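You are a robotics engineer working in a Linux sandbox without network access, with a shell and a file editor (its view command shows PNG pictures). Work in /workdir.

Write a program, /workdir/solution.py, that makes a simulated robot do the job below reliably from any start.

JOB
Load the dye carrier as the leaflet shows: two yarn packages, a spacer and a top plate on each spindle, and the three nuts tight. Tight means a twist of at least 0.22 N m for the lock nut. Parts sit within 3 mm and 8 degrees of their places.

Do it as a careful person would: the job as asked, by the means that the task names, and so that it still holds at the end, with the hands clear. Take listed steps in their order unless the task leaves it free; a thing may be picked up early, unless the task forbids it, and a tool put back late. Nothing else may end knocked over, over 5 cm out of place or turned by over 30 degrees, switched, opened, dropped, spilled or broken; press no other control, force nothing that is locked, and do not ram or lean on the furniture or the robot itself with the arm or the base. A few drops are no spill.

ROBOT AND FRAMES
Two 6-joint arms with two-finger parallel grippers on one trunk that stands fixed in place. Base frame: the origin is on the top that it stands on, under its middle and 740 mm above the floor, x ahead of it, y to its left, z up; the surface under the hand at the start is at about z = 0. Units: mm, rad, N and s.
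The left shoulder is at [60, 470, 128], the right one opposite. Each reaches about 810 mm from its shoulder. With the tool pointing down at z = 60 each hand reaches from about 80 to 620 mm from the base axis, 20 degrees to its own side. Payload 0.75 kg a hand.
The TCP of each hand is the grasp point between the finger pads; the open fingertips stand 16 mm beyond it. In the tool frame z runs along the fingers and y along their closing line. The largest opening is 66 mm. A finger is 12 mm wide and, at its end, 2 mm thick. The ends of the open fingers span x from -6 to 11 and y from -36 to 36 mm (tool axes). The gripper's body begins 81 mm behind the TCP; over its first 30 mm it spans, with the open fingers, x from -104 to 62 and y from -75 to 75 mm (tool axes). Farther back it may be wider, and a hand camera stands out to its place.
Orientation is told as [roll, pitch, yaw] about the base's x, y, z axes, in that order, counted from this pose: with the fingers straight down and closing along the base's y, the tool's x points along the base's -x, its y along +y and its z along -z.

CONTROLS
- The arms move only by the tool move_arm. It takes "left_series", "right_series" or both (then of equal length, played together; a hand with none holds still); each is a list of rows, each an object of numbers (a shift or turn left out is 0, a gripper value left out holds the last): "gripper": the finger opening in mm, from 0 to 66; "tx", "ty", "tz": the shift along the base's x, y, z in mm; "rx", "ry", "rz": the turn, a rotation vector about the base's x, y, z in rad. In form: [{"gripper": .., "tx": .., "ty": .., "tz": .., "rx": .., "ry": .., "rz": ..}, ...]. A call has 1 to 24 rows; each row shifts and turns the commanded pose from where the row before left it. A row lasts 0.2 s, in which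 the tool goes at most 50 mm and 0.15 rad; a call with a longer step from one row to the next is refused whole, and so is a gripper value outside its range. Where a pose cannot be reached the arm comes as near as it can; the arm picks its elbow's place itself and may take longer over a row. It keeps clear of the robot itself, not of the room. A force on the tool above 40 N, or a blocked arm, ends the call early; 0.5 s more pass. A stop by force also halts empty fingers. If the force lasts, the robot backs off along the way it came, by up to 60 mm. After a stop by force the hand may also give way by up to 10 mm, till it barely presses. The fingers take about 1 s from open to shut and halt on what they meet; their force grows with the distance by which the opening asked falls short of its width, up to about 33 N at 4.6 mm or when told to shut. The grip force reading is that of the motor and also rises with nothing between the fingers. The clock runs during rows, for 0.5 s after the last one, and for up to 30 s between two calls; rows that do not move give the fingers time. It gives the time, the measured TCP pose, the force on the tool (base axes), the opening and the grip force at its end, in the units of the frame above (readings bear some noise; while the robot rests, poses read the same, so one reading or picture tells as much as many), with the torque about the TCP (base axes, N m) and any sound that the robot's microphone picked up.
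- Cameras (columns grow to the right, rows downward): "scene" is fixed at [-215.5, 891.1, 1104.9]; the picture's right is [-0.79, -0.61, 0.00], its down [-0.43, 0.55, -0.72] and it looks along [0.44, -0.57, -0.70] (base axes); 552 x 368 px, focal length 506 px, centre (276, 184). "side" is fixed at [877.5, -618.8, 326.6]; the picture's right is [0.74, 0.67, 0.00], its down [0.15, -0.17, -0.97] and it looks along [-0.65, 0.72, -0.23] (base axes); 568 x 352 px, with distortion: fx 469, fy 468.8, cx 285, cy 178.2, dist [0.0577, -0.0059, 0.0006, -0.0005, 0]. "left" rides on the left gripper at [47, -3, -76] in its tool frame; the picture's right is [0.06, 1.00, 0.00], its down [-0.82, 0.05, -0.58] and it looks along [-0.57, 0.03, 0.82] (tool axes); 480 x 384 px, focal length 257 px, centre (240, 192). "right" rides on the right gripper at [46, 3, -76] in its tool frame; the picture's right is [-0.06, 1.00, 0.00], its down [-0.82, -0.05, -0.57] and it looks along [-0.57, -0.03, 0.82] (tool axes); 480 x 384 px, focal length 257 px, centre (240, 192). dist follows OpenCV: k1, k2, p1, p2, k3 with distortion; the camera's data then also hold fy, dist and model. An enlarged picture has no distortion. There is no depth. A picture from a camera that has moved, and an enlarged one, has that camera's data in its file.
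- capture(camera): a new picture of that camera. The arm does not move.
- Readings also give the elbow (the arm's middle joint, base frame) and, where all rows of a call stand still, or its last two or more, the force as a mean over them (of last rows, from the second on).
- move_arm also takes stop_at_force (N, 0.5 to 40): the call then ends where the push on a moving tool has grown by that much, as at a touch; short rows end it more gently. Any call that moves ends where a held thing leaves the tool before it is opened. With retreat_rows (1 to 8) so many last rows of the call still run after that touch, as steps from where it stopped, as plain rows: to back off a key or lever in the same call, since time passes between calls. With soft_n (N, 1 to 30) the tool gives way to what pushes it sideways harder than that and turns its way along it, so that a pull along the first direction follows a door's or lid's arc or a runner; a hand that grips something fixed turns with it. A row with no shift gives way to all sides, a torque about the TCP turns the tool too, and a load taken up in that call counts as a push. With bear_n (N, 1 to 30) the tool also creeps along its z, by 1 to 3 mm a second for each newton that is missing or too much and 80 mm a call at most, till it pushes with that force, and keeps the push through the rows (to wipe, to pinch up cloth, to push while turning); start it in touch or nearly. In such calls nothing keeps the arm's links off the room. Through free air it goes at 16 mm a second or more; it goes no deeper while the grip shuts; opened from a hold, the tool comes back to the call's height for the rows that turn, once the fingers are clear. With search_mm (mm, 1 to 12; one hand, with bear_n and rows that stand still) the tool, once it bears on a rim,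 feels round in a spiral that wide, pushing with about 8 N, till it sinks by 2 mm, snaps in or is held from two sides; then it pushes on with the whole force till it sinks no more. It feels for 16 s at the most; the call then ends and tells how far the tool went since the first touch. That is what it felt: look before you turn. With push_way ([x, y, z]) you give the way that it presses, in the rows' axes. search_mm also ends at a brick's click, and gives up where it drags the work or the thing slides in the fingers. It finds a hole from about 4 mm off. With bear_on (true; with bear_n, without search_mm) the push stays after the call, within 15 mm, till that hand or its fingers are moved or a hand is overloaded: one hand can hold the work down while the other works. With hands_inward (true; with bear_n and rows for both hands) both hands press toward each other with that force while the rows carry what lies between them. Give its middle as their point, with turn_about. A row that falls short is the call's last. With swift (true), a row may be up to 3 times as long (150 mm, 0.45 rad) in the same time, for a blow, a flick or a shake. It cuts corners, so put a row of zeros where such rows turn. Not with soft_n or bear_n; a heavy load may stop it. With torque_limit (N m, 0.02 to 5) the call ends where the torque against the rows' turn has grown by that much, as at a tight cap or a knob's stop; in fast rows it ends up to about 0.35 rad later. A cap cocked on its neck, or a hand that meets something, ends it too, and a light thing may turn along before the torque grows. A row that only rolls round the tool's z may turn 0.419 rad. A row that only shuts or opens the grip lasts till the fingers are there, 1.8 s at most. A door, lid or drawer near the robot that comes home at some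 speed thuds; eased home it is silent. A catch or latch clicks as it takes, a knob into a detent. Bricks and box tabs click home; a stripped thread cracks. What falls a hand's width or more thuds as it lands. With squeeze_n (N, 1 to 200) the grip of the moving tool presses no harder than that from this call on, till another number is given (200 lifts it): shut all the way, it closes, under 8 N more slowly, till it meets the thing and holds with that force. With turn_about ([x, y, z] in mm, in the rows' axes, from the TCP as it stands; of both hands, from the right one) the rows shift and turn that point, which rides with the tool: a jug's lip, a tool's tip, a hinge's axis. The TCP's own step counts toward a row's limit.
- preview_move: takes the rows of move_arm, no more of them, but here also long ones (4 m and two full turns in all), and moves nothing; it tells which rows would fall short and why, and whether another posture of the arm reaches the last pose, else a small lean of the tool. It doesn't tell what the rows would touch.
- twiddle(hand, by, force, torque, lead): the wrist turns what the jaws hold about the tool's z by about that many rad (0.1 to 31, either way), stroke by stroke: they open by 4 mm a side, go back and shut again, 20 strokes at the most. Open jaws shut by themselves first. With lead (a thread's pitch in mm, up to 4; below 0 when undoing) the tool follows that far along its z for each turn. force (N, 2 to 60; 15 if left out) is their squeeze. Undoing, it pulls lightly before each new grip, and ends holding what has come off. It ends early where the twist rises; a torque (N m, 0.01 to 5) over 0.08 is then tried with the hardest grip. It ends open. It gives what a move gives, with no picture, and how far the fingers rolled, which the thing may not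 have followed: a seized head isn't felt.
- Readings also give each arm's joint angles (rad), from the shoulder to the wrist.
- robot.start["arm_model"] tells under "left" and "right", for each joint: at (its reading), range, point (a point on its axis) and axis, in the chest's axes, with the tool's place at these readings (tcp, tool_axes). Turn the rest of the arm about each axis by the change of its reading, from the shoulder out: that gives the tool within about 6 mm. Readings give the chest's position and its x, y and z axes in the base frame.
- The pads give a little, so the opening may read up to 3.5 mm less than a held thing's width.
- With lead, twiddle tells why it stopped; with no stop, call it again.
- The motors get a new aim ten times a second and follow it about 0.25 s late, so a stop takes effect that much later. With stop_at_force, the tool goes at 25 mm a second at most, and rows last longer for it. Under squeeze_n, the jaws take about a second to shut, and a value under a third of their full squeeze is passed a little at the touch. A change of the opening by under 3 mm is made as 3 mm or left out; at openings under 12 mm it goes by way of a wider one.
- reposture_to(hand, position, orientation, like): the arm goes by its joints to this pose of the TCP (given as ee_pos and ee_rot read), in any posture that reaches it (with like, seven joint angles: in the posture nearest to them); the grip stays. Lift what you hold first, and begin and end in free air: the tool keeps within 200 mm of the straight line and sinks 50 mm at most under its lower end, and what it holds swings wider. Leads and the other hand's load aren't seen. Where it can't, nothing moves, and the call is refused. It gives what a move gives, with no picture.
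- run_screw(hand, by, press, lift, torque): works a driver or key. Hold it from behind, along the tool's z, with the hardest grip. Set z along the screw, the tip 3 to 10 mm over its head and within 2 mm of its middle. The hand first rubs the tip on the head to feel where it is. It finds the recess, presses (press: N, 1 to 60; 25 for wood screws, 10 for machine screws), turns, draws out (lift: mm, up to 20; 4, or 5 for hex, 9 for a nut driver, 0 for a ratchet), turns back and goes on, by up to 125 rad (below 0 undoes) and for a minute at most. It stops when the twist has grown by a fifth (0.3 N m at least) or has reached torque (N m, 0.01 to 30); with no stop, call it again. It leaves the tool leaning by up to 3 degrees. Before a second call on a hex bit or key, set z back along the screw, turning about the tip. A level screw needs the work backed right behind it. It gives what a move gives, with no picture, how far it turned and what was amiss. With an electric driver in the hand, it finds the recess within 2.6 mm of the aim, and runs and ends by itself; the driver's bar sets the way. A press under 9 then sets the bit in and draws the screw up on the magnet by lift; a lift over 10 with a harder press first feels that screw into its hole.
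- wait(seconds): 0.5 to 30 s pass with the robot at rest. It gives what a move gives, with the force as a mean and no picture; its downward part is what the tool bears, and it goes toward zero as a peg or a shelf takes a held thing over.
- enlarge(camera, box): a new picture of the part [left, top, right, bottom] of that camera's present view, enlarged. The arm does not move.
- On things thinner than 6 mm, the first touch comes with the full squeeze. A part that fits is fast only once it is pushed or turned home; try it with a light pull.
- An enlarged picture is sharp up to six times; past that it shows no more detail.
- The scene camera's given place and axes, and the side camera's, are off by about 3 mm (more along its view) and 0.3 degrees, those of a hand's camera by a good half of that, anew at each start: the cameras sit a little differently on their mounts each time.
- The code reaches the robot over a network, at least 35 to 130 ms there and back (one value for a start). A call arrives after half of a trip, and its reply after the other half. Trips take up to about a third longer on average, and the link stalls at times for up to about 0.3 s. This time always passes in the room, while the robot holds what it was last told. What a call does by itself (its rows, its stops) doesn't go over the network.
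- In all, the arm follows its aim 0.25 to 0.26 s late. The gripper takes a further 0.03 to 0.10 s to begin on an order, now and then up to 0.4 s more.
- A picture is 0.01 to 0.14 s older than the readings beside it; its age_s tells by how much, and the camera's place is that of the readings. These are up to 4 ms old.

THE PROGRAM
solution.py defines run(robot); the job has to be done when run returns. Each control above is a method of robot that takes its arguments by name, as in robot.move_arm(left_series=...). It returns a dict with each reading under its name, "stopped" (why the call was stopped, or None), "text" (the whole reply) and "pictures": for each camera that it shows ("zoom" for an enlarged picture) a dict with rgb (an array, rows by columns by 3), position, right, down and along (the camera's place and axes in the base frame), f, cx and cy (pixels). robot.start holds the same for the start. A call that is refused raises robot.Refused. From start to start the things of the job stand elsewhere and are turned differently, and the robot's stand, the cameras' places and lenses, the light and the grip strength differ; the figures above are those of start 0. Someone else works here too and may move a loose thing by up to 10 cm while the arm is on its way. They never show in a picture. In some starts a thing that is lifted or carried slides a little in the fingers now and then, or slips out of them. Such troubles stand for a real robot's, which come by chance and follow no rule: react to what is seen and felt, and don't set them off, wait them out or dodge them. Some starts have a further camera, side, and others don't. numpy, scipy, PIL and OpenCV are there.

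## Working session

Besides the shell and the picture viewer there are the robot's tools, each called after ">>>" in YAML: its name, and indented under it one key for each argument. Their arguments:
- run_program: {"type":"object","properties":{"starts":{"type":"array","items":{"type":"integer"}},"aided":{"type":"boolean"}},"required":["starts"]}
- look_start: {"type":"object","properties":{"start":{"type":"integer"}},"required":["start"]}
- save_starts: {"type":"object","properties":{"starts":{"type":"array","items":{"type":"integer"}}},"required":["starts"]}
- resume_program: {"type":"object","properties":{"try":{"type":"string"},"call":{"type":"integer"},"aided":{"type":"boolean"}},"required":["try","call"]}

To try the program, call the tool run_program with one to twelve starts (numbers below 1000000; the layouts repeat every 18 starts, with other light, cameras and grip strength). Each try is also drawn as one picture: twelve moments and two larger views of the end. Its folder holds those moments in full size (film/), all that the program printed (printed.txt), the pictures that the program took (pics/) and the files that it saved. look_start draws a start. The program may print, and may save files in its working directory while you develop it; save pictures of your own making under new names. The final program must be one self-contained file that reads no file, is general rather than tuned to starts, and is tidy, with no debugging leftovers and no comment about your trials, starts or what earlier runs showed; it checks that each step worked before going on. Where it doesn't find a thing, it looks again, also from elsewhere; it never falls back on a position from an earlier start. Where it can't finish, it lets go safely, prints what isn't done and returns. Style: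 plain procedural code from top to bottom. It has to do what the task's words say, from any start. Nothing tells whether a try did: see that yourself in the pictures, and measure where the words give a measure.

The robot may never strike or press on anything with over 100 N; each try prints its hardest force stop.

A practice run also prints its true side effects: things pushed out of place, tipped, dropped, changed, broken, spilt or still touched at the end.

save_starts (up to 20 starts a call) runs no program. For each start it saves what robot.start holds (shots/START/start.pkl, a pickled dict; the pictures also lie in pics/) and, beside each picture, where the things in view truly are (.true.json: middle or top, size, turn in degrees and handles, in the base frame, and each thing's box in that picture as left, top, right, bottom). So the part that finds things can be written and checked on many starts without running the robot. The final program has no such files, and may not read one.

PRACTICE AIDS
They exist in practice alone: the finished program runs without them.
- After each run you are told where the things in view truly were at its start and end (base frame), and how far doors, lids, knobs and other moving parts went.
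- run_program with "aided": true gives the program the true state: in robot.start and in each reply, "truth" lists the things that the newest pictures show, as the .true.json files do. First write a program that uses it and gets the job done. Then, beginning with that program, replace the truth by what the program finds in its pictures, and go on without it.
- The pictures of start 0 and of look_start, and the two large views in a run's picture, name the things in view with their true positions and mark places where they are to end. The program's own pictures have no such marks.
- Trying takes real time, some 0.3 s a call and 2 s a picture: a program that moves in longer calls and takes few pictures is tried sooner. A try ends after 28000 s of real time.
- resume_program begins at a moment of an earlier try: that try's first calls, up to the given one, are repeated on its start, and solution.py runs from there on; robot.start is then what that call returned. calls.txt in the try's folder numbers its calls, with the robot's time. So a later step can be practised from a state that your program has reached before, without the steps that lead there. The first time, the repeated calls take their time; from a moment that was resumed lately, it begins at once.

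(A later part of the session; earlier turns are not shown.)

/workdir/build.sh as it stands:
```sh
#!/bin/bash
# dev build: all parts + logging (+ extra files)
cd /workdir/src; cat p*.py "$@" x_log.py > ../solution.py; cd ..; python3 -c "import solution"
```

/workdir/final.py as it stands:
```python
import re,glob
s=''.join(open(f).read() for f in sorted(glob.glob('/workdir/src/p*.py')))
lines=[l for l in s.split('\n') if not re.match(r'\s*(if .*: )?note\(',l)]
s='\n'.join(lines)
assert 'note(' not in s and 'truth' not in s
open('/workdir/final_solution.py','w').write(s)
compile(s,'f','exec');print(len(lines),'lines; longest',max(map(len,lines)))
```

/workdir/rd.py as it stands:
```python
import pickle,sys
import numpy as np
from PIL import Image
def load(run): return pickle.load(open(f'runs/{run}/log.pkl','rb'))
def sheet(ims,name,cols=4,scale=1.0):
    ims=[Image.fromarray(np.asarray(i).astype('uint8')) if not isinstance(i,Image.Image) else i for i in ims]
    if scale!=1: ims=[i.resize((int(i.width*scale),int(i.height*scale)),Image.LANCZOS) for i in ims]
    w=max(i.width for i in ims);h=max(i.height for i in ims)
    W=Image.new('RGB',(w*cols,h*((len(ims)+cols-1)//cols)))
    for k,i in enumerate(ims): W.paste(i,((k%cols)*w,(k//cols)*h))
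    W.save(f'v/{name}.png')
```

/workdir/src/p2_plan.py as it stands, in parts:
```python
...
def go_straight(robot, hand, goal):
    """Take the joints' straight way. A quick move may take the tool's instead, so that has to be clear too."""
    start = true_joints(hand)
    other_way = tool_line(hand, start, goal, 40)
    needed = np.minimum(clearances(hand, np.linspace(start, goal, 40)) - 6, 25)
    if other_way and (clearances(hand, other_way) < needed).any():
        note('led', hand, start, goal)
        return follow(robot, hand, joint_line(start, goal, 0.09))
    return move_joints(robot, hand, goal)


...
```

```bash
cd /workdir; cat src/p0_head.py src/p1_arm.py; cat t_rep7.py
```

```text
"""Load the dye carrier: cotton packages, spacers, polyester packages, top plates and lock nuts.

Lengths are in mm and angles in rad, in the base frame unless a name or comment says otherwise.
"""
import cv2
import numpy as np
from scipy.optimize import least_squares
from scipy.spatial.transform import Rotation

UP = np.array([0.0, 0.0, 1.0])
HANDS = ('left', 'right')

# The parts in the leaflet's order. A part's place is the middle of its top face.
ORDER = ('cotton', 'spacer', 'polyester', 'plate', 'nut')
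PACKAGES = ('cotton', 'polyester')
HEIGHT = {'cotton': 60, 'spacer': 10, 'polyester': 44, 'plate': 14, 'nut': 15}
RADIUS = {'cotton': 27, 'spacer': 23, 'polyester': 27, 'plate': 25, 'nut': 15}
GRIP_WIDTH = {'cotton': 52.3, 'spacer': 44.4, 'polyester': 52.3, 'plate': 22.8, 'nut': 28.5}
OPENING = {'cotton': 66, 'spacer': 56, 'polyester': 66, 'plate': 36, 'nut': 42}
SEATED_TOP = {'washer': 31, 'cotton': 91, 'spacer': 101, 'polyester': 145, 'plate': 159, 'nut': 184}
TOPPLED_LEANS = {'cotton': (90,), 'polyester': (90,), 'nut': (50, 90, 180)}
TRAY_FLOOR = 5
SPINDLE_TIP = 180
SPINDLE_CIRCLE = 58
CARRIER_RADIUS = 94

ARM = {}
WORLD = {}


# ---------------------------------------------------------------- kinematics
# Joint vectors hold waist, shoulder, elbow, forearm roll, wrist pitch and wrist roll, with signs
# chosen so that both arms share one model.

MOVING_JOINTS = [0, 1, 3, 4, 5, 6]
FINGERS_DOWN = np.diag([-1.0, 1.0, -1.0])
DEAD_BAND = np.array([3.0, 17.0, 9.0, 4.0, 4.0, 4.0]) * 1e-3
WAIST_LIMIT = 1.34


def norm(v):
    return float(np.linalg.norm(v))


def unit(v):
    return np.asarray(v, float) / norm(v)


def turn(vector):
    return cv2.Rodrigues(np.asarray(vector, float))[0]


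def turn_vector(matrix):
    return Rotation.from_matrix(matrix).as_rotvec()


def turn_onto(a, b):
    """The smallest rotation that takes the unit vector a to the unit vector b."""
    cross = np.cross(a, b)
    if norm(cross) < 1e-9:
        return np.eye(3) if a @ b > 0 else np.diag([1.0, -1.0, -1.0])
    return turn(unit(cross) * np.arctan2(norm(cross), a @ b))


def about_y(a):
    c, s = np.cos(a), np.sin(a)
    return np.array([[c, 0, s], [0, 1, 0], [-s, 0, c]])


def about_z(a):
    c, s = np.cos(a), np.sin(a)
    return np.array([[c, -s, 0], [s, c, 0], [0, 0, 1]])


def tool_axes(heading, tilt):
    """Fingers that close along a level line and lean toward the heading by the tilt."""
    return about_z(heading) @ about_y(np.pi - tilt)


def orientation(axes):
    """The tool's roll, pitch and yaw."""
    return Rotation.from_matrix(axes @ FINGERS_DOWN).as_euler('xyz')


def wrapped(a):
    return (a + np.pi) % (2 * np.pi) - np.pi


def set_up_arm(start, hand):
    model = start['arm_model'][hand]
    points = np.array(model['point']) + start['chest position']
    side = np.sign(model['axis'][0][2])
    signs = np.array([side, 1, 1, side, 1, side])
    limits = np.sort(np.array(model['range'])[MOVING_JOINTS] * signs[:, None], axis=1)
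    limits[0] = -WAIST_LIMIT, WAIST_LIMIT
    upper = points[3] - points[1]
    ARM[hand] = arm = {
        'signs': signs,
        'limits': limits,
        'shoulder': points[1],
        'upper': norm(upper),
        'lean': np.arccos(unit(upper)[2]) - model['at'][1],
        'fore': norm(points[5] - points[3]),
        'hand': norm(np.array(model['tcp']) + start['chest position'] - points[5]),
        'offsets': np.zeros(6),
        'mount': np.zeros(6),
        'backlash': 0.0,
        'slack': 0.0,
        'side': np.zeros(6),
        'lag': np.c_[[0, 0.012, 0.003, 0, 0, 0], [0, 6e-5, 1e-5, 0, 0, 0], DEAD_BAND],
        'lag_doubt': np.array([np.diag([0.008, gain, 0.3 * band]) ** 2 for gain, band in
                               zip([0, 5e-5, 4e-5, 1e-4, 1e-4, 0], DEAD_BAND)]),
        'opening': start[hand + '_gripper_width'],
        'held': None,
    }
    arm['joints'] = np.array(start[hand + '_joint angles'])[MOVING_JOINTS] * signs
    arm['command'] = arm['joints'].copy()


def forward(hand, q):
    """TCP, tool axes, elbow and wrist for the joint vector q."""
    arm = ARM[hand]
    waist = about_z(q[0])
    elbow = arm['shoulder'] + arm['upper'] * (waist @ about_y(q[1] + arm['lean']))[:, 2]
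    fore = waist @ about_y(q[1] + q[2])
    wrist = elbow + arm['fore'] * fore[:, 2]
    axes = fore @ about_z(q[3]) @ about_y(q[4]) @ about_z(q[5])
    return wrist + arm['hand'] * axes[:, 2], axes, elbow, wrist


def inverse(hand, tcp, axes, near=None):
    """The elbow-up joint vector for a tool pose, or None where the arm is too short."""
    arm = ARM[hand]
    reach = tcp - arm['hand'] * axes[:, 2] - arm['shoulder']
    a, b, d = arm['upper'], arm['fore'], norm(reach)
    if not abs(a - b) + 1 < d < a + b:
        return None
    waist = np.arctan2(reach[1], reach[0])
    upper = np.arctan2(norm(reach[:2]), reach[2]) - np.arccos((a * a + d * d - b * b) / (2 * a * d))
    fore = upper + np.arccos((d * d - a * a - b * b) / (2 * a * b))
    m = (about_z(waist) @ about_y(fore)).T @ axes
    q = np.array([waist, upper - arm['lean'], fore - upper + arm['lean'], np.arctan2(m[1, 2], m[0, 2]),
                  np.arccos(np.clip(m[2, 2], -1, 1)), np.arctan2(m[2, 1], -m[2, 0])])
    return q if near is None else near + wrapped(q - near)


def correction(hand):
    """What has to be added to the joint readings to give the true joint angles."""
    arm = ARM[hand]
    return arm['offsets'] - [arm['backlash'] * arm['slack'], 0, 0, 0, 0, 0]


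def true_joints(hand):
    return ARM[hand]['joints'] + correction(hand)


def tool_pose(hand):
    return forward(hand, true_joints(hand))[:2]


def limit_margin(hand, q):
    """How far the true joint vector q stays from the joints' stops."""
    reading = q - ARM[hand]['offsets']
    limits = ARM[hand]['limits']
    return min((reading - limits[:, 0]).min(), (limits[:, 1] - reading).min())


def elbow_bend(hand, q):
    return q[2] - ARM[hand]['lean'] - max(ARM[hand]['offsets'][2], 0)


# ---------------------------------------------------------------- motion
# The soft joints rest off their command by a sag, which grows with the lever of the arm's weight,
# and by a friction band. Both are learned from every move and added to the next command.

def lag_terms(hand, q, side):
    _, axes, elbow, wrist = forward(hand, q)
    outward = about_z(q[0])[:, 0]
    weight = wrist + 80 * axes[:, 2]
    fall = np.cross(weight - wrist, -UP)
    pitch_axis = axes @ about_z(-q[5])[:, 1]
    levers = [0, ((weight + elbow) / 2 - ARM[hand]['shoulder']) @ outward * 1.4 - 300,
              (weight - elbow) @ outward - 280, fall @ unit(wrist - elbow), fall @ pitch_axis, 0]
    return np.c_[np.ones(6), levers, -side]


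def command_for(hand, q, side):
    arm = ARM[hand]
    aim = q - (lag_terms(hand, q, side) * arm['lag']).sum(axis=1)
    return np.clip(aim, arm['limits'][:, 0] + 0.004, arm['limits'][:, 1] - 0.004)


def learn_lag(hand, changes):
    arm = ARM[hand]
    terms = lag_terms(hand, arm['joints'], arm['side'])
    for j, change in enumerate(changes):
        doubt = arm['lag_doubt'][j]
        doubt += np.diag([0.0007 + 0.004 * min(abs(change), 1), 0, 0.0002]) ** 2
        if change * arm['side'][j] > 0.002:
            gain = doubt @ terms[j] / (terms[j] @ doubt @ terms[j] + 0.002 ** 2)
            surprise = arm['joints'][j] - arm['command'][j] - terms[j] @ arm['lag'][j]
            arm['lag'][j] += gain * np.clip(surprise, -0.025, 0.025)
            doubt -= np.outer(gain, terms[j] @ doubt)


def take_readings(reply):
    for hand, arm in ARM.items():
        q = np.array(reply[hand + '_joint angles'])[MOVING_JOINTS] * arm['signs']
        arm['slack'] = np.clip(arm['slack'] + (q[0] - arm['joints'][0]) / max(arm['backlash'], 1e-3), -1, 1)
        arm['joints'] = q
        arm['opening'] = reply[hand + '_gripper_width']
        arm['torque'] = np.array(reply[hand + '_ft_torque'])
    return reply


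def reading_for(hand, q):
    """The joint readings at which the arm will truly stand at q, coming from where it is."""
    arm = ARM[hand]
    change = q[0] - true_joints(hand)[0]
    slack = np.sign(change) if abs(change) > 0.001 else arm['slack']
    return q - arm['offsets'] + [arm['backlash'] * slack, 0, 0, 0, 0, 0]


def command_joints(robot, hand, command):
    tcp, axes = forward(hand, command)[:2]
    return take_readings(robot.reposture_to(
        hand=hand, position=tcp.tolist(), orientation=orientation(axes).tolist(),
        like=np.insert(command * ARM[hand]['signs'], 2, 0).tolist()))


def finish_move(robot, hand, reply, command, side):
    """Note the arm's new command and tell whether the move ran to its end.

    A move that is cut short leaves the command unknown, so the arm is then told to stay where it is.
    """
    arm = ARM[hand]
    arrived = not reply['stopped'] and 'out of reach' not in reply['text']
    arm['side'] = side * arrived
    arm['command'] = command if arrived else command_for(hand, arm['joints'], arm['side'])
    if not arrived:
        note('STOP', hand, reply['stopped'], [line for line in reply['text'].split('\n') if 'reach' in line])
        try:
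            command_joints(robot, hand, arm['command'])
        except robot.Refused:
            note('refused to stay')
            arm['command'] = arm['joints'].copy()
    return arrived


def rows_between(a, b):
    shift, spin = b[0] - a[0], turn_vector(b[1] @ a[1].T)
    count = int(max(norm(shift) / 49, norm(spin) / 0.147)) + 1
    return [dict(zip(('tx', 'ty', 'tz', 'rx', 'ry', 'rz'), (np.r_[shift, spin] / count).tolist()))
            for _ in range(count)]


def follow(robot, hand, path, free=True, opening=None, **options):
    """Move through a list of true joint vectors. `free` says that the hand touches nothing."""
    arm = ARM[hand]
    before = goal = arm['joints']
    command, side = arm['command'], arm['side']
    rows = [] if opening is None else [{'gripper': opening}]
    for q in path:
        reading = reading_for(hand, q)
        side = np.where(np.abs(reading - goal) > 0.0015 / len(path), np.sign(reading - goal), side)
        aim = command_for(hand, reading, side)
        rows += rows_between(forward(hand, command), forward(hand, aim))
        goal, command = reading, aim
    rows.append({})
    for first in range(0, len(rows), 24):
        reply = take_readings(robot.move_arm(**{hand + '_series': rows[first:first + 24]}, **options))
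        if not finish_move(robot, hand, reply, command, side):
            return False
    if free:
        learn_lag(hand, goal - before)
    return True


def joint_line(a, b, step):
    return list(np.linspace(a, b, int(np.abs(b - a).max() / step) + 2)[1:])


def move_joints(robot, hand, q):
    """Go quickly to the true joint vector q; shoulder and elbow rather end too high than too low."""
    arm = ARM[hand]
    goal = reading_for(hand, q)
    change = np.where(np.abs(goal - arm['joints']) > 0.06, goal - arm['joints'], 0)
    side = np.where(change, np.sign(change), [0, -1, -1, 0, 0, 0])
    command = command_for(hand, goal, side)
    try:
        reply = command_joints(robot, hand, command)
    except robot.Refused:
        note('refused', hand, arm['joints'], command)
        return follow(robot, hand, joint_line(true_joints(hand), q, 0.09))
    if not finish_move(robot, hand, reply, command, side):
        return False
    learn_lag(hand, change)
    return True


def glide(robot, hand, tcp, axes=None, step=30, free=True, opening=None):
    """Move the tool along a straight line, `step` mm a row, as far as the arm reaches."""
    origin, start_axes = tool_pose(hand)
    spin = np.zeros(3) if axes is None else turn_vector(axes @ start_axes.T)
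    count = int(max(norm(tcp - origin) / step, norm(spin) / 0.11)) + 1
    shares = np.arange(1, count + 1) / count
    if count > 1:
        shares = np.insert(shares, -1, 1 - 0.3 / count)
    path = [true_joints(hand)]
    for share in shares:
        q = inverse(hand, origin + share * (tcp - origin), turn(share * spin) @ start_axes, path[-1])
        if q is None or np.abs(q - path[-1]).max() > 0.8:
            break
        path.append(q)
    return follow(robot, hand, path[1:], free, opening) and len(path) > len(shares)


def creep(robot, hand, tcp, axes, sides=None):
    """Come down on a pose with each joint arriving from a set side, so that its friction repeats.

    Without `sides` they are those that the joints keep on the way further down. Gives the sides.
    """
    q = inverse(hand, tcp, axes, true_joints(hand))
    lower = inverse(hand, tcp - 10 * UP, axes, q)
    if q is None or lower is None:
        return sides
    if sides is None:
        sides = np.where(lower - q > [0, -0.002, 0, 0, 0, 0], 1, -1)
    run_up = sides * np.maximum(np.abs(lower - q), 0.01)
    path = joint_line(true_joints(hand), q - run_up, 0.05) + [q - share * run_up for share in (1, 0.55, 0.2, 0)]
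    if follow(robot, hand, path, free=False):
        ARM[hand]['lag'][:, 0] += 0.6 * np.clip(true_joints(hand) - q, -0.015, 0.015)
    note('  creep', (true_joints(hand) - q) * 1e3, tool_pose(hand)[0] - tcp)
    return sides


def set_fingers(robot, hand, opening):
    take_readings(robot.move_arm(**{hand + '_series': [{'gripper': opening}]}))
from dv import *
import dv
from collections import Counter
C=Counter();hit=[]
dv.follow=lambda r,h,p:hit.append(len(p)) or 'led';dv.move_joints=lambda *a:'quick'
for run in ['033_start50012']+[r.split('/')[1] for r in sorted(glob.glob('runs/02[34]_*'))]:
    L=load(run);S=pickle.load(open(f'runs/{run}/states.pkl','rb'));t=0
    for i,(nm,k,r) in enumerate(L):
        if i in S:
            a_,w_=copy.deepcopy(S[i]);ARM.clear();ARM.update(a_);WORLD.clear();WORLD.update(w_)
        if nm=='reposture_to' and i>4 and not r['stopped']:
            h=k['hand'];b=np.array(r[h+'_joint angles'])[MOVING_JOINTS]*ARM[h]['signs']+correction(h)
            t0=time.process_time();o=go_straight(None,h,b);C[o]+=1;C['cpu']+=time.process_time()-t0
            if o=='led': print(run,i,true_joints(h),b,bool(ARM[h]['held']),hit[-1])
        if ARM and i>4 and 'left_joint angles' in r: take_readings(r)
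print(C)
v=at('033_start50012',222);s=np.array([1.049,.22,1.674,-.36,1.637,-.658])
print('at the stop',clearance('right',s+correction('right'),obstacles(),finger_points(44.8)))
```

```bash
cd /workdir; cat src/p5_job.py src/p6_nuts.py src/p7_run.py
```

```text
# ---------------------------------------------------------------- looking round
# Poses for either hand: x, distance to its own side, z, heading toward the middle and tilt in degrees.

SURVEY = [(210, 320, 260, 0, -15), (290, 270, 290, -60, -35), (360, 390, 290, -60, -35),
          (310, 90, 320, -75, -25), (160, 150, 320, -90, -35), (310, 290, 260, -135, -35)]
PARKED = (250, 470, 260, 0, 0)


def posture(hand, pose, shift=(0, 0)):
    x, y, z, heading, tilt = pose
    side = np.sign(ARM[hand]['shoulder'][1])
    axes = tool_axes(-side * np.radians(heading), np.radians(tilt))
    return inverse(hand, np.array([x + shift[0], side * (y + shift[1]), z], float), axes)


def park(robot, hand):
    goal = posture(hand, PARKED)
    return np.abs(true_joints(hand) - goal).max() < 0.15 or travel(robot, hand, goal)


def survey(robot):
    """Pictures of the table from each empty hand; every new survey is taken from other places."""
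    shift = [(0, 0), (35, 25), (25, -30), (-10, 45)][WORLD['surveys'] % 4]
    WORLD['surveys'] += 1
    views = []
    for hand, other in (HANDS[::-1], HANDS):
        if not ARM[hand]['held'] and park(robot, other):
            if ARM[hand]['opening'] < 62:
                set_fingers(robot, hand, 66)
            for pose in SURVEY:
                if travel(robot, hand, posture(hand, pose, shift)):
                    views.append(look(robot, hand))
    return views


def first_survey(robot):
    for _ in range(4):
        views = [look(robot, hand) for hand in HANDS] + survey(robot)
        seen = [sight_parts(view) for view in views]
        carrier = calibrate(views, seen)
        if carrier:
            set_carrier(*carrier)
            map_loose_parts(views, seen)
            map_table(views)
            note('cal', *[(np.degrees(arm['offsets']), arm['mount'][:3], arm['backlash']) for arm in ARM.values()])
            note('carrier', carrier, len(WORLD['clutter']), len(WORLD['bare']))
            return True
    return False


def survey_again(robot):
    """Find the carrier anew, and the loose parts too if both hands are free to look. Gives the pictures."""
    views = survey(robot)
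    if views:
        middle, yaw, quality = find_carrier(views, WORLD['carrier'][1])
        note('again', middle, yaw, quality)
        if quality > 0.3:
            set_carrier(middle, yaw)
        if len({view['hand'] for view in views}) == 2:
            map_loose_parts(views, [sight_parts(view) for view in views])
            for kind in TOPPLED_LEANS:
                map_toppled_parts(views, kind)
    return views


# ---------------------------------------------------------------- moving a part

def holds(hand):
    held = ARM[hand]['held']
    return bool(held) and abs(ARM[hand]['opening'] - grip_width(held)) < 3


def let_go(robot, hand, kind, height):
    """Open the fingers and take the hand straight up to that height."""
    set_fingers(robot, hand, max(OPENING[kind], min(ARM[hand]['opening'] + 10, 66)))
    ARM[hand]['held'] = None
    tcp = tool_pose(hand)[0]
    glide(robot, hand, np.r_[tcp[:2], max(height, tcp[2] + 15)])


def pick_up(robot, hand, part, grip, heading):
    """Take a loose part. Gives 'done', 'again' to try from another side, or 'gone' if it isn't there."""
    kind = part['kind']
    part.setdefault('shunned', []).append(heading)
    if not travel(robot, hand, inverse(hand, *pose_over_part(grip, part, heading, *BESIDE_PART))):
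        return 'again'
    if ARM[hand]['opening'] < 62:
        set_fingers(robot, hand, 66)
    views = []
    for shifts, height, opening in (((2, 5), 27, None), ((1.5,), 0, OPENING[kind])):
        views.append(look(robot, hand))
        fit = fit_loose_part(views, part, shifts)
        if not recognised(views[-1], fit, part, 0.3):
            glide(robot, hand, *pose_over_part(grip, part, heading, LIFT))
            return 'gone'
        part.update(fit)
        tcp, axes = pose_over_part(grip, part, heading, height)
        if posture_cost(hand, inverse(hand, tcp, axes)) == np.inf or toppled(part) and 'tilt' not in grip:
            return 'again'
        glide(robot, hand, tcp, axes, step=30 if height else 9, opening=opening)
    note('  at', tool_pose(hand)[0] - tcp)
    for _ in range(2):
        if 2.6 < norm(tool_pose(hand)[0] - tcp) < 9:
            glide(robot, hand, tcp + 18 * UP, axes)
            glide(robot, hand, tcp, axes, step=9)
            note('  at', tool_pose(hand)[0] - tcp)
    if norm(tool_pose(hand)[0] - tcp) < 3.5:
        set_fingers(robot, hand, 0)
        ARM[hand]['held'] = grip_on(part, tcp, axes)
        note('  width', ARM[hand]['opening'])
    if not holds(hand):
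        let_go(robot, hand, kind, tcp[2] + LIFT)
        return 'again'
    WORLD['loose'] = [other for other in WORLD['loose'] if other is not part]
    glide(robot, hand, tcp + LIFT * UP, axes, step=20)
    if holds(hand) and (measure_held(look(robot, hand)) or 'tilt' in grip):
        return 'done'
    if holds(hand):
        glide(robot, hand, tcp, axes, step=12, free=False)
    let_go(robot, hand, kind, tcp[2] + LIFT)
    return 'gone'


def put_down(robot, hand):
    """Set the held part on a bare spot of the table and let go."""
    pose = plan_rest(hand)
    note(' rest', pose)
    if pose is None or not travel(robot, hand, inverse(hand, pose[0] + LIFT * UP, pose[1])):
        return False
    if holds(hand):
        glide(robot, hand, *pose, step=12, free=False)
        WORLD['loose'].append(held_part(hand))
        note(' rests', held_part(hand), ARM[hand]['force'])
    let_go(robot, hand, ARM[hand]['held']['kind'], pose[0][2] + LIFT)
    return True


def empty_hand(robot, hand):
    if not (holds(hand) and put_down(robot, hand)):
        set_fingers(robot, hand, 66)
        ARM[hand]['held'] = None


def line_up(robot, hand, index, heading):
    """From beside the spindle, bring the held part's bore over its tip. False if either isn't seen."""
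    view, sides = look(robot, hand), None
    if not (holds(hand) and measure_held(view)):
        return False
    track_carrier(past_held_part(view))
    u, v = np.clip(project(view, held_part(hand)['top']), (90, 72), (390, 312)).astype(int).tolist()
    for attempt in range(6):
        sides = creep(robot, hand, *pose_over_spindle(ARM[hand]['held'], index, heading, HOVER), sides)
        view = look(robot, hand, [u - 90, v - 72, u + 90, v + 72])
        if not (holds(hand) and (measure_held(view, (1,)) or measure_held(view))):
            return False
        tip = tip_through_bore(view, index)
        if tip is not None:
            middle, yaw = WORLD['carrier']
            set_carrier(middle + np.r_[tip[:2] - WORLD['spindles'][index], 0], yaw)
        if attempt and not WORLD['carrier_seen']:
            break
        part = held_part(hand)
        miss = norm(held_bottom(hand)[:2] - WORLD['spindles'][index])
        skew = norm(part['axis'][:2]) * HEIGHT[part['kind']]
        note('  miss', held_bottom(hand) - np.r_[WORLD['spindles'][index], SPINDLE_TIP], np.degrees(norm(part['axis'][:2])))
        if miss < 0.8 + 0.15 * attempt and skew < 1 + 0.2 * attempt:
            break
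    return WORLD['carrier_seen']


def thread_on(robot, hand, index):
    """Lower the held part over the spindle's tip, and draw back if it lands on the tip instead."""
    (tcp, axes), bottom = tool_pose(hand), held_bottom(hand)
    aim = np.r_[WORLD['spindles'][index], SPINDLE_TIP - (10 if ARM[hand]['held']['kind'] == 'nut' else 12)]
    glide(robot, hand, np.r_[tcp[:2], tcp[2] + aim[2] - bottom[2]], axes, step=5, free=False)
    note('  entry', held_bottom(hand) - aim, ARM[hand]['force'])
    if holds(hand) and measure_held(look(robot, hand)) and held_bottom(hand)[2] < SPINDLE_TIP - 5:
        note('  entry', held_bottom(hand) - aim)
        return True
    glide(robot, hand, tcp + 5 * UP, axes)
    return False


def lower_and_release(robot, hand, height):
    part = held_part(hand)
    tcp, axes = tool_pose(hand)
    way_down = part['top'][2] - height - 1
    if way_down > 2:
        glide(robot, hand, tcp - way_down * UP, axes, step=9, free=False)
        note('  low', tool_pose(hand)[0] - tcp + way_down * UP, ARM[hand]['force'], ARM[hand]['opening'])
    let_go(robot, hand, part['kind'], SPINDLE_TIP + 35)


def check_seated(robot, hand, kind, index):
    """Look down the spindle: is the part in its place? This also keeps track of the carrier."""
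    view = look(robot, hand)
    WORLD['stacks'][index][kind] = SEATED_TOP[kind]
    track_carrier(view)
    seat = np.r_[WORLD['spindles'][index], SEATED_TOP[kind]]
    fit = fit_near([view], {'kind': kind, 'top': seat, 'axis': UP}, (1.5, 4))
    if confirmed(view, fit, 0.25) and abs(fit['top'][2] - seat[2]) < 6:
        return True
    del WORLD['stacks'][index][kind]
    if not seen_on_spindle(survey_again(robot), kind, index):
        return False
    WORLD['stacks'][index][kind] = SEATED_TOP[kind]
    return True


def set_on_spindle(robot, hand, index):
    """Put the held part on a spindle. False if it is lost, has to be gripped anew or isn't seated."""
    kind, shunned = ARM[hand]['held']['kind'], []
    WORLD['carrier_seen'] = False
    for attempt in range(7):
        cost, heading, height = plan_release(hand, ARM[hand]['held'], index, shunned)
        note(' release', cost, heading, height)
        if cost == np.inf or not holds(hand):
            break
        beside = pose_over_spindle(ARM[hand]['held'], index, heading, *BESIDE_SPINDLE)
        arrived = travel(robot, hand, inverse(hand, *beside))
        if arrived and line_up(robot, hand, index, heading) and thread_on(robot, hand, index):
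            lower_and_release(robot, hand, height)
            return check_seated(robot, hand, kind, index)
        if attempt or not arrived:
            shunned.append(heading)
        if arrived and holds(hand) and (attempt % 2 or not WORLD['carrier_seen']):
            survey_again(robot)
            park(robot, HANDS[hand == 'left'])
    empty_hand(robot, hand)
    return False


def load_part(robot, kind, index):
    """Take a part of this kind to a spindle. If none can be taken as it lies, one is first set down better."""
    for _ in range(14):
        _, hand, part, grip, heading = plan_transfer(kind, index)
        if not hand:
            _, hand, part, grip, heading = plan_righting([part for part in WORLD['loose'] if part['kind'] == kind])
        note('LOAD', kind, index, _, hand, part and part['top'], grip and np.degrees(grip.get('tilt', np.arcsin(grip['axis'][0]))), heading, grip and 'tilt' in grip)
        outcome = 'gone'
        if hand and park(robot, HANDS[hand == 'left']):
            outcome = pick_up(robot, hand, part, grip, heading)
        note(' pick', outcome)
        if outcome == 'done' and 'tilt' in grip:
            empty_hand(robot, hand)
        elif outcome == 'done' and set_on_spindle(robot, hand, index):
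            return True
        if outcome != 'again':
            survey_again(robot)
    return False


# ---------------------------------------------------------------- tightening the nuts
# Where the hand can stand upright over a nut, the wrist rolls right round. Farther out the hand has
# to lean; it then swings about the nut's axis in shorter strokes, so that the pads need not slip.

NUT_HOME = 175
FULL_ROLL = 2.9
PULL_STEP = 0.035
FREE_TWIST = 0.14
AIMED_TWIST = 0.36
LEAST_TWIST = 0.26


def turning_pose(plan, swing):
    """The joint vector with the nut's knurl between the pads and the hand swung round by `swing`, or None."""
    index, tilt, heading = plan['index'], plan['tilt'], plan['heading']
    if plan['span'] < FULL_ROLL:
        tilt, heading = np.arcsin(np.sin(tilt) / np.cos(swing)), heading + swing
    axes = tool_axes(heading, tilt)
    knurl = np.r_[WORLD['spindles'][index], WORLD['stacks'][index]['nut'] - 5]
    q = inverse(plan['hand'], knurl - 6 * axes[:, 2], axes)
    return q if q is None or plan['span'] < FULL_ROLL else np.r_[q[:5], -swing]


def plan_turning(index):
    """The most upright way to turn a nut, or None."""
    cylinders, fingers = obstacles(), finger_points(OPENING['nut'])
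    cylinders = cylinders[np.hypot(*(cylinders[:, :2] - WORLD['spindles'][index]).T) > 1]
    best = (np.inf, None)
    for tilt in np.radians([0, 1.5, 3, *range(6, 38, 2)]):
        span = FULL_ROLL if tilt < 0.06 else np.arctan(0.33 / np.sin(tilt))
        for hand in HANDS:
            for heading in np.radians(np.arange(0, 360 if tilt else 1, 10)):
                plan = {'hand': hand, 'index': index, 'tilt': tilt, 'heading': heading, 'span': span}
                way = [turning_pose(plan, swing) for swing in np.linspace(-span, span, 9)]
                cost = 100 * tilt + 0.5 * max(posture_cost(hand, q) for q in way)
                if cost < best[0]:
                    cost += 200 * max(0.45 - min(elbow_bend(hand, q) for q in way), 0)
                if (cost < best[0] and np.abs(np.diff(way, axis=0)).max() < 1
                        and all(clearance(hand, q, cylinders, fingers) > 10 for q in way)):
                    best = (cost, plan)
    return best[1]


def measure_nut(view, index):
    """Find the carrier and how high the nut stands on its spindle. False if either isn't seen."""
    if not track_carrier(view):
        return False
    stack = WORLD['stacks'][index]
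    top = np.r_[WORLD['spindles'][index], stack['nut']]
    fit = max((fit_part([view], 'nut', top, UP, 0.4, rise, 0.003) for rise in (1.5, 5)), key=lambda fit: fit['quality'])
    if not confirmed(view, fit, 0.2):
        return False
    stack['nut'] = fit['top'][2]
    return True


def reach_nut(robot, plan):
    """Bring the open fingers down round the nut, swung back for a stroke."""
    hand = plan['hand']
    if not travel(robot, hand, raised(hand, turning_pose(plan, plan['span']), 245)):
        return False
    set_fingers(robot, hand, 66)
    for back, step in ((24, 30), (0, 9)):
        seen = measure_nut(look(robot, hand), plan['index'])
        q = turning_pose(plan, plan['span'])
        if not seen or q is None:
            return False
        tcp, axes = forward(hand, q)[:2]
        glide(robot, hand, tcp - back * axes[:, 2], axes, step)
    plan.update(trim=np.zeros(6), swing=plan['span'])
    return True


def roll_wrist(robot, plan, q, opening, **options):
    """Roll the tool to the last angle of q; given an opening, first set the fingers and ease the arm toward q.

    Rolling shakes the joints out of their friction, so the command makes up for the sag alone.
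    """
    hand = plan['hand']
    arm, goal = ARM[hand], reading_for(hand, q)
    neutral, command, rows = command_for(hand, goal, np.zeros(6)), arm['command'], []
    if opening is not None:
        command = np.r_[(neutral + plan['trim'])[:5], command[5]]
        rows = [{'gripper': opening}] + rows_between(forward(hand, arm['command']), forward(hand, command))
    angle = neutral[5] - command[5]
    count = int(abs(angle) / 0.41) + 1
    spin = forward(hand, command)[1][:, 2] * angle / count
    rows += [dict(zip(('rx', 'ry', 'rz'), spin.tolist()))] * count
    reply = take_readings(robot.move_arm(**{hand + '_series': rows}, **options))
    if opening and abs(angle) > 2:
        plan['trim'] = np.clip(plan['trim'] + 0.5 * (goal - arm['joints']), -DEAD_BAND, DEAD_BAND)
    return finish_move(robot, hand, reply, np.r_[command[:5], neutral[5]], np.zeros(6))


def stroke(robot, plan, swing, opening, **options):
    """Set the fingers and turn the hand about the nut as far as `swing`. False if it is stopped on the way."""
    hand = plan['hand']
    path = [turning_pose(plan, angle) for angle in joint_line(plan['swing'], swing, 0.12)]
    if any(q is None for q in path):
        return False
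    if plan['span'] == FULL_ROLL:
        arrived = roll_wrist(robot, plan, path[-1], opening, **options)
        swing = -true_joints(hand)[5]
    else:
        arrived = follow(robot, hand, path, bool(opening), opening, **options)
        closing = tool_pose(hand)[1][:, 1]
        swing = wrapped(np.arctan2(-closing[0], closing[1]) - plan['heading'])
    plan['swing'] = np.clip(swing, -plan['span'], plan['span'])
    note('  stroke', swing, nut_offset(plan), twist(hand), ARM[hand]['force'], ARM[hand]['opening'])
    return arrived


def nut_offset(plan):
    """How far the nut is from its place between the pads, along the tool's axes."""
    tcp, axes = tool_pose(plan['hand'])
    knurl = np.r_[WORLD['spindles'][plan['index']], WORLD['stacks'][plan['index']]['nut'] - 5]
    return (knurl - tcp) @ axes - (0, 0, 6)


def centre_on_nut(robot, plan):
    """Look at the nut and make sure that the open fingers stand round it."""
    if not measure_nut(look(robot, plan['hand']), plan['index']):
        return False
    for allowed in ((2.5, 3.5, 5), (3, 4, 5.5), (3.5, 5, 6)):
        q = turning_pose(plan, plan['swing'])
        note('  offset', nut_offset(plan), truth(robot))
        if (np.abs(nut_offset(plan)) < allowed).all():
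            return True
        if q is not None and norm(nut_offset(plan)) < 16:
            tcp, axes = forward(plan['hand'], q)[:2]
            glide(robot, plan['hand'], tcp - 14 * axes[:, 2], axes)
            glide(robot, plan['hand'], tcp, axes, step=7)
    return False


def twist(hand):
    """The torque that the hand puts on the nut: the mean of the reading about z and of the wrist roll's own."""
    torque, along = ARM[hand]['torque'], tool_pose(hand)[1][:, 2]
    return (torque[2] + torque @ along / along[2]) / 2


def grips_nut(hand):
    return abs(ARM[hand]['opening'] - GRIP_WIDTH['nut']) < 2.5


def near_seat(index):
    return WORLD['stacks'][index]['nut'] < NUT_HOME + 3.5


def runs_freely(robot, plan):
    """Grip the nut and turn it by one stroke. False where it resists, as on meeting its seat.

    Near the seat the wrist rolls in short steps, so that the twist is felt before the pads slip.
    """
    step, limit = 2 * np.pi, 0.2
    if near_seat(plan['index']):
        step, limit = (0.3, 0.2) if plan['span'] == FULL_ROLL else (step, 0.12)
    for count, swing in enumerate(joint_line(plan['swing'], -plan['span'], step)):
        if not stroke(robot, plan, swing, None if count else 0, torque_limit=limit) or twist(plan['hand']) > FREE_TWIST:
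            return False
    return True


def pull(robot, plan):
    """Grip the nut and turn it a little about its own axis, step by step. Gives the twists that it bore."""
    hand, twists = plan['hand'], []
    arm = ARM[hand]
    set_fingers(robot, hand, 0)
    while len(twists) < 8 and max(twists, default=0) < AIMED_TWIST and grips_nut(hand):
        tcp, axes = forward(hand, arm['command'])[:2]
        command = inverse(hand, tcp, about_z(-PULL_STEP) @ axes, arm['command'])
        if command is None:
            break
        reply = take_readings(robot.move_arm(**{hand + '_series': [{'rz': -PULL_STEP}]}))
        if not finish_move(robot, hand, reply, command, np.zeros(6)):
            break
        twists.append(twist(hand))
        plan['swing'] -= PULL_STEP
    note('  twists', np.array(twists), arm['force'], arm['opening'], nut_offset(plan))
    return twists


def pull_tight(robot, plan):
    """Turn a seated nut on till the pads slip. Gives 'tight', 'seated' or 'loose'.

    The pads bear the most on a flat of the knurl, so the pulls go on over several flats. Between
    pulls the fingers are centred anew, since slipping makes the nut walk in them.
    """
    twists = [0, 0]
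    for swing in PULL_STEP * np.array([12, 4, -4, 10, 2, -6]):
        stroke(robot, plan, swing, OPENING['nut'])
        if not centre_on_nut(robot, plan):
            return 'seated'
        if not near_seat(plan['index']):
            return 'loose'
        twists = sorted(twists + pull(robot, plan))
        WORLD['twists'][plan['index']] = twists[-1]
        if twists[-1] >= AIMED_TWIST:
            return 'tight'
        if twists[-1] < FREE_TWIST:
            return 'loose'
    return 'tight' if twists[-2] >= LEAST_TWIST else 'seated'


def screw_down(robot, plan, state):
    """Run the nut down stroke by stroke and pull it tight. Gives 'tight', 'seated' or 'loose'."""
    for _ in range(int(30 / plan['span']) + 4):
        if state == 'loose' and not centre_on_nut(robot, plan):
            break
        if state == 'seated' or not runs_freely(robot, plan):
            state = pull_tight(robot, plan)
            note('  pulled', state)
            if state != 'loose':
                break
        stroke(robot, plan, plan['span'], OPENING['nut'])
    return state


def tighten(robot, index):
    state = 'loose'
    for _ in range(8):
        plan = plan_turning(index)
        note('TIGHTEN', plan)
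        if plan and park(robot, HANDS[plan['hand'] == 'left']) and reach_nut(robot, plan):
            state = screw_down(robot, plan, state)
            let_go(robot, plan['hand'], 'nut', SPINDLE_TIP + 40)
            if state == 'tight':
                return True
            if measure_nut(look(robot, plan['hand']), index):
                continue
        survey_again(robot)
    return False


# ---------------------------------------------------------------- the job

def do_job(robot):
    """Load the parts in the leaflet's order, then tighten the nuts. Stops at a part that can't be loaded."""
    if not first_survey(robot):
        return
    for kind in ORDER:
        for index in range(3):
            if not load_part(robot, kind, index):
                return
    for index in range(3):
        WORLD['tight'][index] = tighten(robot, index)


def report():
    undone = [f'{missing(kind)} x {kind} not loaded' for kind in ORDER if missing(kind)]
    if not all(WORLD['tight']):
        undone.append(f"{WORLD['tight'].count(False)} x nut not tightened")
    if undone:
        print('Not done:', ', '.join(undone))
    else:
        print('The carrier is loaded. The nuts are tight at {:.2f}, {:.2f} and {:.2f} N m.'.format(*WORLD['twists']))


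def run(robot):
    WORLD.update(stacks=[{}, {}, {}], loose=[], clutter=[], bare=[], rims=np.zeros((0, 4)), spindles=None,
                 carrier_seen=False, surveys=0, twists=[0, 0, 0], tight=[False, False, False])
    for hand in HANDS:
        set_up_arm(robot.start, hand)
    try:
        do_job(robot)
    except robot.Refused as refusal:
        print('The robot refused a move:', refusal)
        for hand in HANDS:
            empty_hand(robot, hand)
    for hand in HANDS:
        park(robot, hand)
    report()
```

```bash
cd /workdir; export PYTHONPATH=$PYTHONPATH:/workdir OMP_NUM_THREADS=1; sed -i 's/np.linspace(start, goal, 40)) - 6, 25)/np.linspace(start, goal, 40)) - 6, 16)/' src/p2_plan.py; ./build.sh; timeout 400 python3 t_rep7.py > o1.txt; cp solution_v9.py solution.py; grep -c . o1.txt; grep 033 o1.txt; tail -3 o1.txt
```

```text
78
033_start50012 138 [-1.11  0.47  1.06 -0.44  1.31 -2.15] [-0.   -0.56  1.96  0.    1.73 -0.01] False 24
033_start50012 179 [ 0.55  0.17  1.86 -0.05  1.63 -0.09] [0.99 0.3  1.29 0.44 1.33 2.09] True 25
033_start50012 223 [ 1.   -0.14  2.24 -0.6   0.84 -1.78] [ 1.05 -0.26  1.93  0.19  0.95  2.78] True 51
024_start89 885 [ 1.01  0.44  0.98 -0.    1.71  0.01] [ 0.   -0.55  1.97  0.    1.72 -0.  ] False 12
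Counter({'quick': 934, 'led': 76, 'cpu': 75.350764122})
at the stop 0.158302741096918
```

```bash
cd /workdir; export PYTHONPATH=$PYTHONPATH:/workdir OMP_NUM_THREADS=1; cat dv.py | head -60; ls runs | tail -12; cat > t_rep8.py <<'E'
from dv import *
import dv
run='033_start50012'
L=load(run)
for i in range(215,226):
    nm,k,r=L[i]
    print(i,nm,r.get('stopped'),k.get('like') if nm=='reposture_to' else '', r.get('right_joint angles'))
E
./build.sh; python3 t_rep8.py; cp solution_v9.py solution.py
```

```text
import pickle,time,sys,glob
import numpy as np
from rd import load,sheet
src=''.join(open(f'/workdir/src/{f}').read() for f in sorted(__import__('os').listdir('/workdir/src')) if f.startswith('p'))
note=lambda *a:print(*a) if VERB else None
VERB=0
exec(compile(src,'all','exec'),globals())
np.set_printoptions(suppress=True,linewidth=200,precision=2)
NAMES={'cotton':'cotton','spacer':'spacer','polyester':'polyester','plate':'top plate','nut':'nut'}
SURV=['011_start18']+[f'012_start{s}' for s in (19,20,21,22,23,25,26,28)]
SURV2=[f'013_start{s}' for s in (20,21,22,28)]
def replay(run,cal=None,only=None):
    L=load(run);st=L[0][2];views=[]
    for h in HANDS:
        set_up_arm(st,h)
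        if cal: ARM[h].update(cal[h])
    WORLD.update(stacks=[{},{},{}],loose=[],spindles=None,clutter=[],bare=[],rims=np.zeros((0,4)),surveys=0)
    truth=st.get('truth')
    for i,(n,k,r) in enumerate(L):
        if 'left_joint angles' in r: take_readings(r)
        truth=r.get('truth',truth)
        if only is not None and i not in only: continue
        for c,p in r.get('pictures',{}).items():
            h=k.get('camera',c)
            if h in HANDS:
                v=make_view(h,p);v['call']=i;v['truth']=truth;v['opening']=ARM[h]['opening'];views.append(v)
    return views
def alltruth(views):
    d={}
    for v in views:
        for t in v['truth'] or []: d[(t['name'],tuple(t['centre']))]=t
    return list(d.values())
def tops(T,kind): return np.array([np.array(t['centre'])+[0,0,HEIGHT[kind]/2] for t in T if NAMES[kind] in t['name']])
def overlay(v,shape,place,frame,im=None,s=1,col=(0,255,0)):
    if im is None: im=cv2.resize(v['rgb'],None,fx=s,fy=s,interpolation=cv2.INTER_CUBIC).clip(0,255).astype(np.uint8)
    P,_=outline(shape,(v['eye']-place)@frame)
    for u in (project(v,P@frame.T+place)+.5)*s-.5:
        if abs(u).max()<5000: cv2.circle(im,tuple(int(x) for x in np.round(u*16)),12,col,-1,cv2.LINE_AA,4)
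    return im
def crop(im,u,h):
    return cv2.getRectSubPix(im,(2*h,2*h),(float(u[0]),float(u[1])))
import copy
def at(run,i,cache={}):
    """restore ARM/WORLD at capture i (or enlarge following) and give the view"""
    if run not in cache: cache[run]=(load(run),pickle.load(open(f'runs/{run}/states.pkl','rb')))
    L,S=cache[run];j=max(k for k in S if k<=i);a,w=copy.deepcopy(S[j])
    ARM.clear();ARM.update(a);WORLD.clear();WORLD.update(w);WORLD['stacks']=[s if isinstance(s,dict) else {k:SEATED_TOP[k] for k in s} for s in WORLD['stacks']]
    n,k,r=L[i];v=make_view(k['camera'],list(r['pictures'].values())[0]);v['call']=i
    v['truth']=r.get('truth');return v
def raw(run,i,cache={}):
    if run not in cache: cache[run]=load(run)
    return list(cache[run][i][2]['pictures'].values())[0]['rgb']
029_start10006
029_start118
029_start3003
029_start6007
030_start6007
031_start118
032_start20016
032_start30010
032_start40002
032_start50012
033_start50012
034_start50012
215 move_arm None  [0.974, -0.007, 0.0, 2.34, -0.677, 0.677, -1.63]
216 wait None  [0.972, -0.005, 0.0, 2.34, -0.679, 0.675, -1.628]
217 capture None  None
218 move_arm None  [0.967, 0.061, 0.0, 2.372, -0.792, 0.597, -1.501]
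219 move_arm None  [0.967, 0.061, 0.0, 2.372, -0.792, 0.597, -1.501]
220 move_arm None  [0.967, -0.154, 0.0, 2.248, -0.529, 0.853, -1.848]
221 wait None  [0.967, -0.155, 0.0, 2.246, -0.529, 0.853, -1.848]
222 capture None  None
223 reposture_to None [1.0253009036086336, -0.294594205136546, 0.0, 1.9331330748791657, 0.2619631791926854, 0.9537153044883454, 2.7230192303006517] [1.019, -0.267, 0.0, 1.936, 0.269, 0.958, 2.712]
224 wait None  [1.021, -0.267, 0.0, 1.936, 0.267, 0.956, 2.714]
225 capture None  None
```

```bash
cd /workdir; python3 final.py; cp final_solution.py solution.py; cp final_solution.py solution_v10.py; rm -rf src_v10; cp -r src src_v10; python3 -c "import solution"; diff solution_v9.py solution_v10.py
```

```text
1847 lines; longest 120
79a80,84
> def orientation(axes):
>     """The tool's roll, pitch and yaw."""
>     return Rotation.from_matrix(axes @ FINGERS_DOWN).as_euler('xyz')
> 
> 
222,223c227
<         hand=hand, position=tcp.tolist(),
<         orientation=Rotation.from_matrix(axes @ FINGERS_DOWN).as_euler('xyz').tolist(),
---
>         hand=hand, position=tcp.tolist(), orientation=orientation(axes).tolist(),
633,634c637,638
< def path_risk(hand, a, b):
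<     """How much the joints' straight way from a to b grazes things, given that the arm may sag."""
---
> def clearances(hand, path):
>     """The least gap of the hand and its load at each point of a path, given that the arm may sag."""
642c646,674
<     return sum(max(12 - clearance(hand, q, cylinders, points), 0) ** 2 for q in joint_line(a, b, 0.04))
---
>     return np.array([clearance(hand, q, cylinders, points) for q in path])
> 
> 
> def path_risk(hand, a, b):
>     """How much the joints' straight way from a to b grazes things."""
>     return (np.maximum(12 - clearances(hand, joint_line(a, b, 0.04)), 0) ** 2).sum()
> 
> 
> def tool_line(hand, a, b, count):
>     """The way from a to b on which the tool's place, roll, pitch and yaw change evenly, or None."""
>     first, last = (np.r_[tcp, orientation(axes)] for tcp, axes, _, _ in (forward(hand, a), forward(hand, b)))
>     for laps in (0, -1, 1):
>         path = [a]
>         for pose in np.linspace(first, last + (0, 0, 0, 0, 0, 2 * np.pi * laps), count)[1:]:
>             q = inverse(hand, pose[:3], Rotation.from_euler('xyz', pose[3:]).as_matrix() @ FINGERS_DOWN, path[-1])
>             path.append(path[-1] if q is None else q)
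>         if np.abs(path[-1] - b).max() < 0.05:
>             return path
>     return None
> 
> 
> def go_straight(robot, hand, goal):
>     """Take the joints' straight way. A quick move may take the tool's instead, so that has to be clear too."""
>     start = true_joints(hand)
>     other_way = tool_line(hand, start, goal, 40)
>     needed = np.minimum(clearances(hand, np.linspace(start, goal, 40)) - 6, 16)
>     if other_way and (clearances(hand, other_way) < needed).any():
>         return follow(robot, hand, joint_line(start, goal, 0.09))
>     return move_joints(robot, hand, goal)
674c706
<     return all(move_joints(robot, hand, q) for q in best[1])
---
>     return all(go_straight(robot, hand, q) for q in best[1])
```

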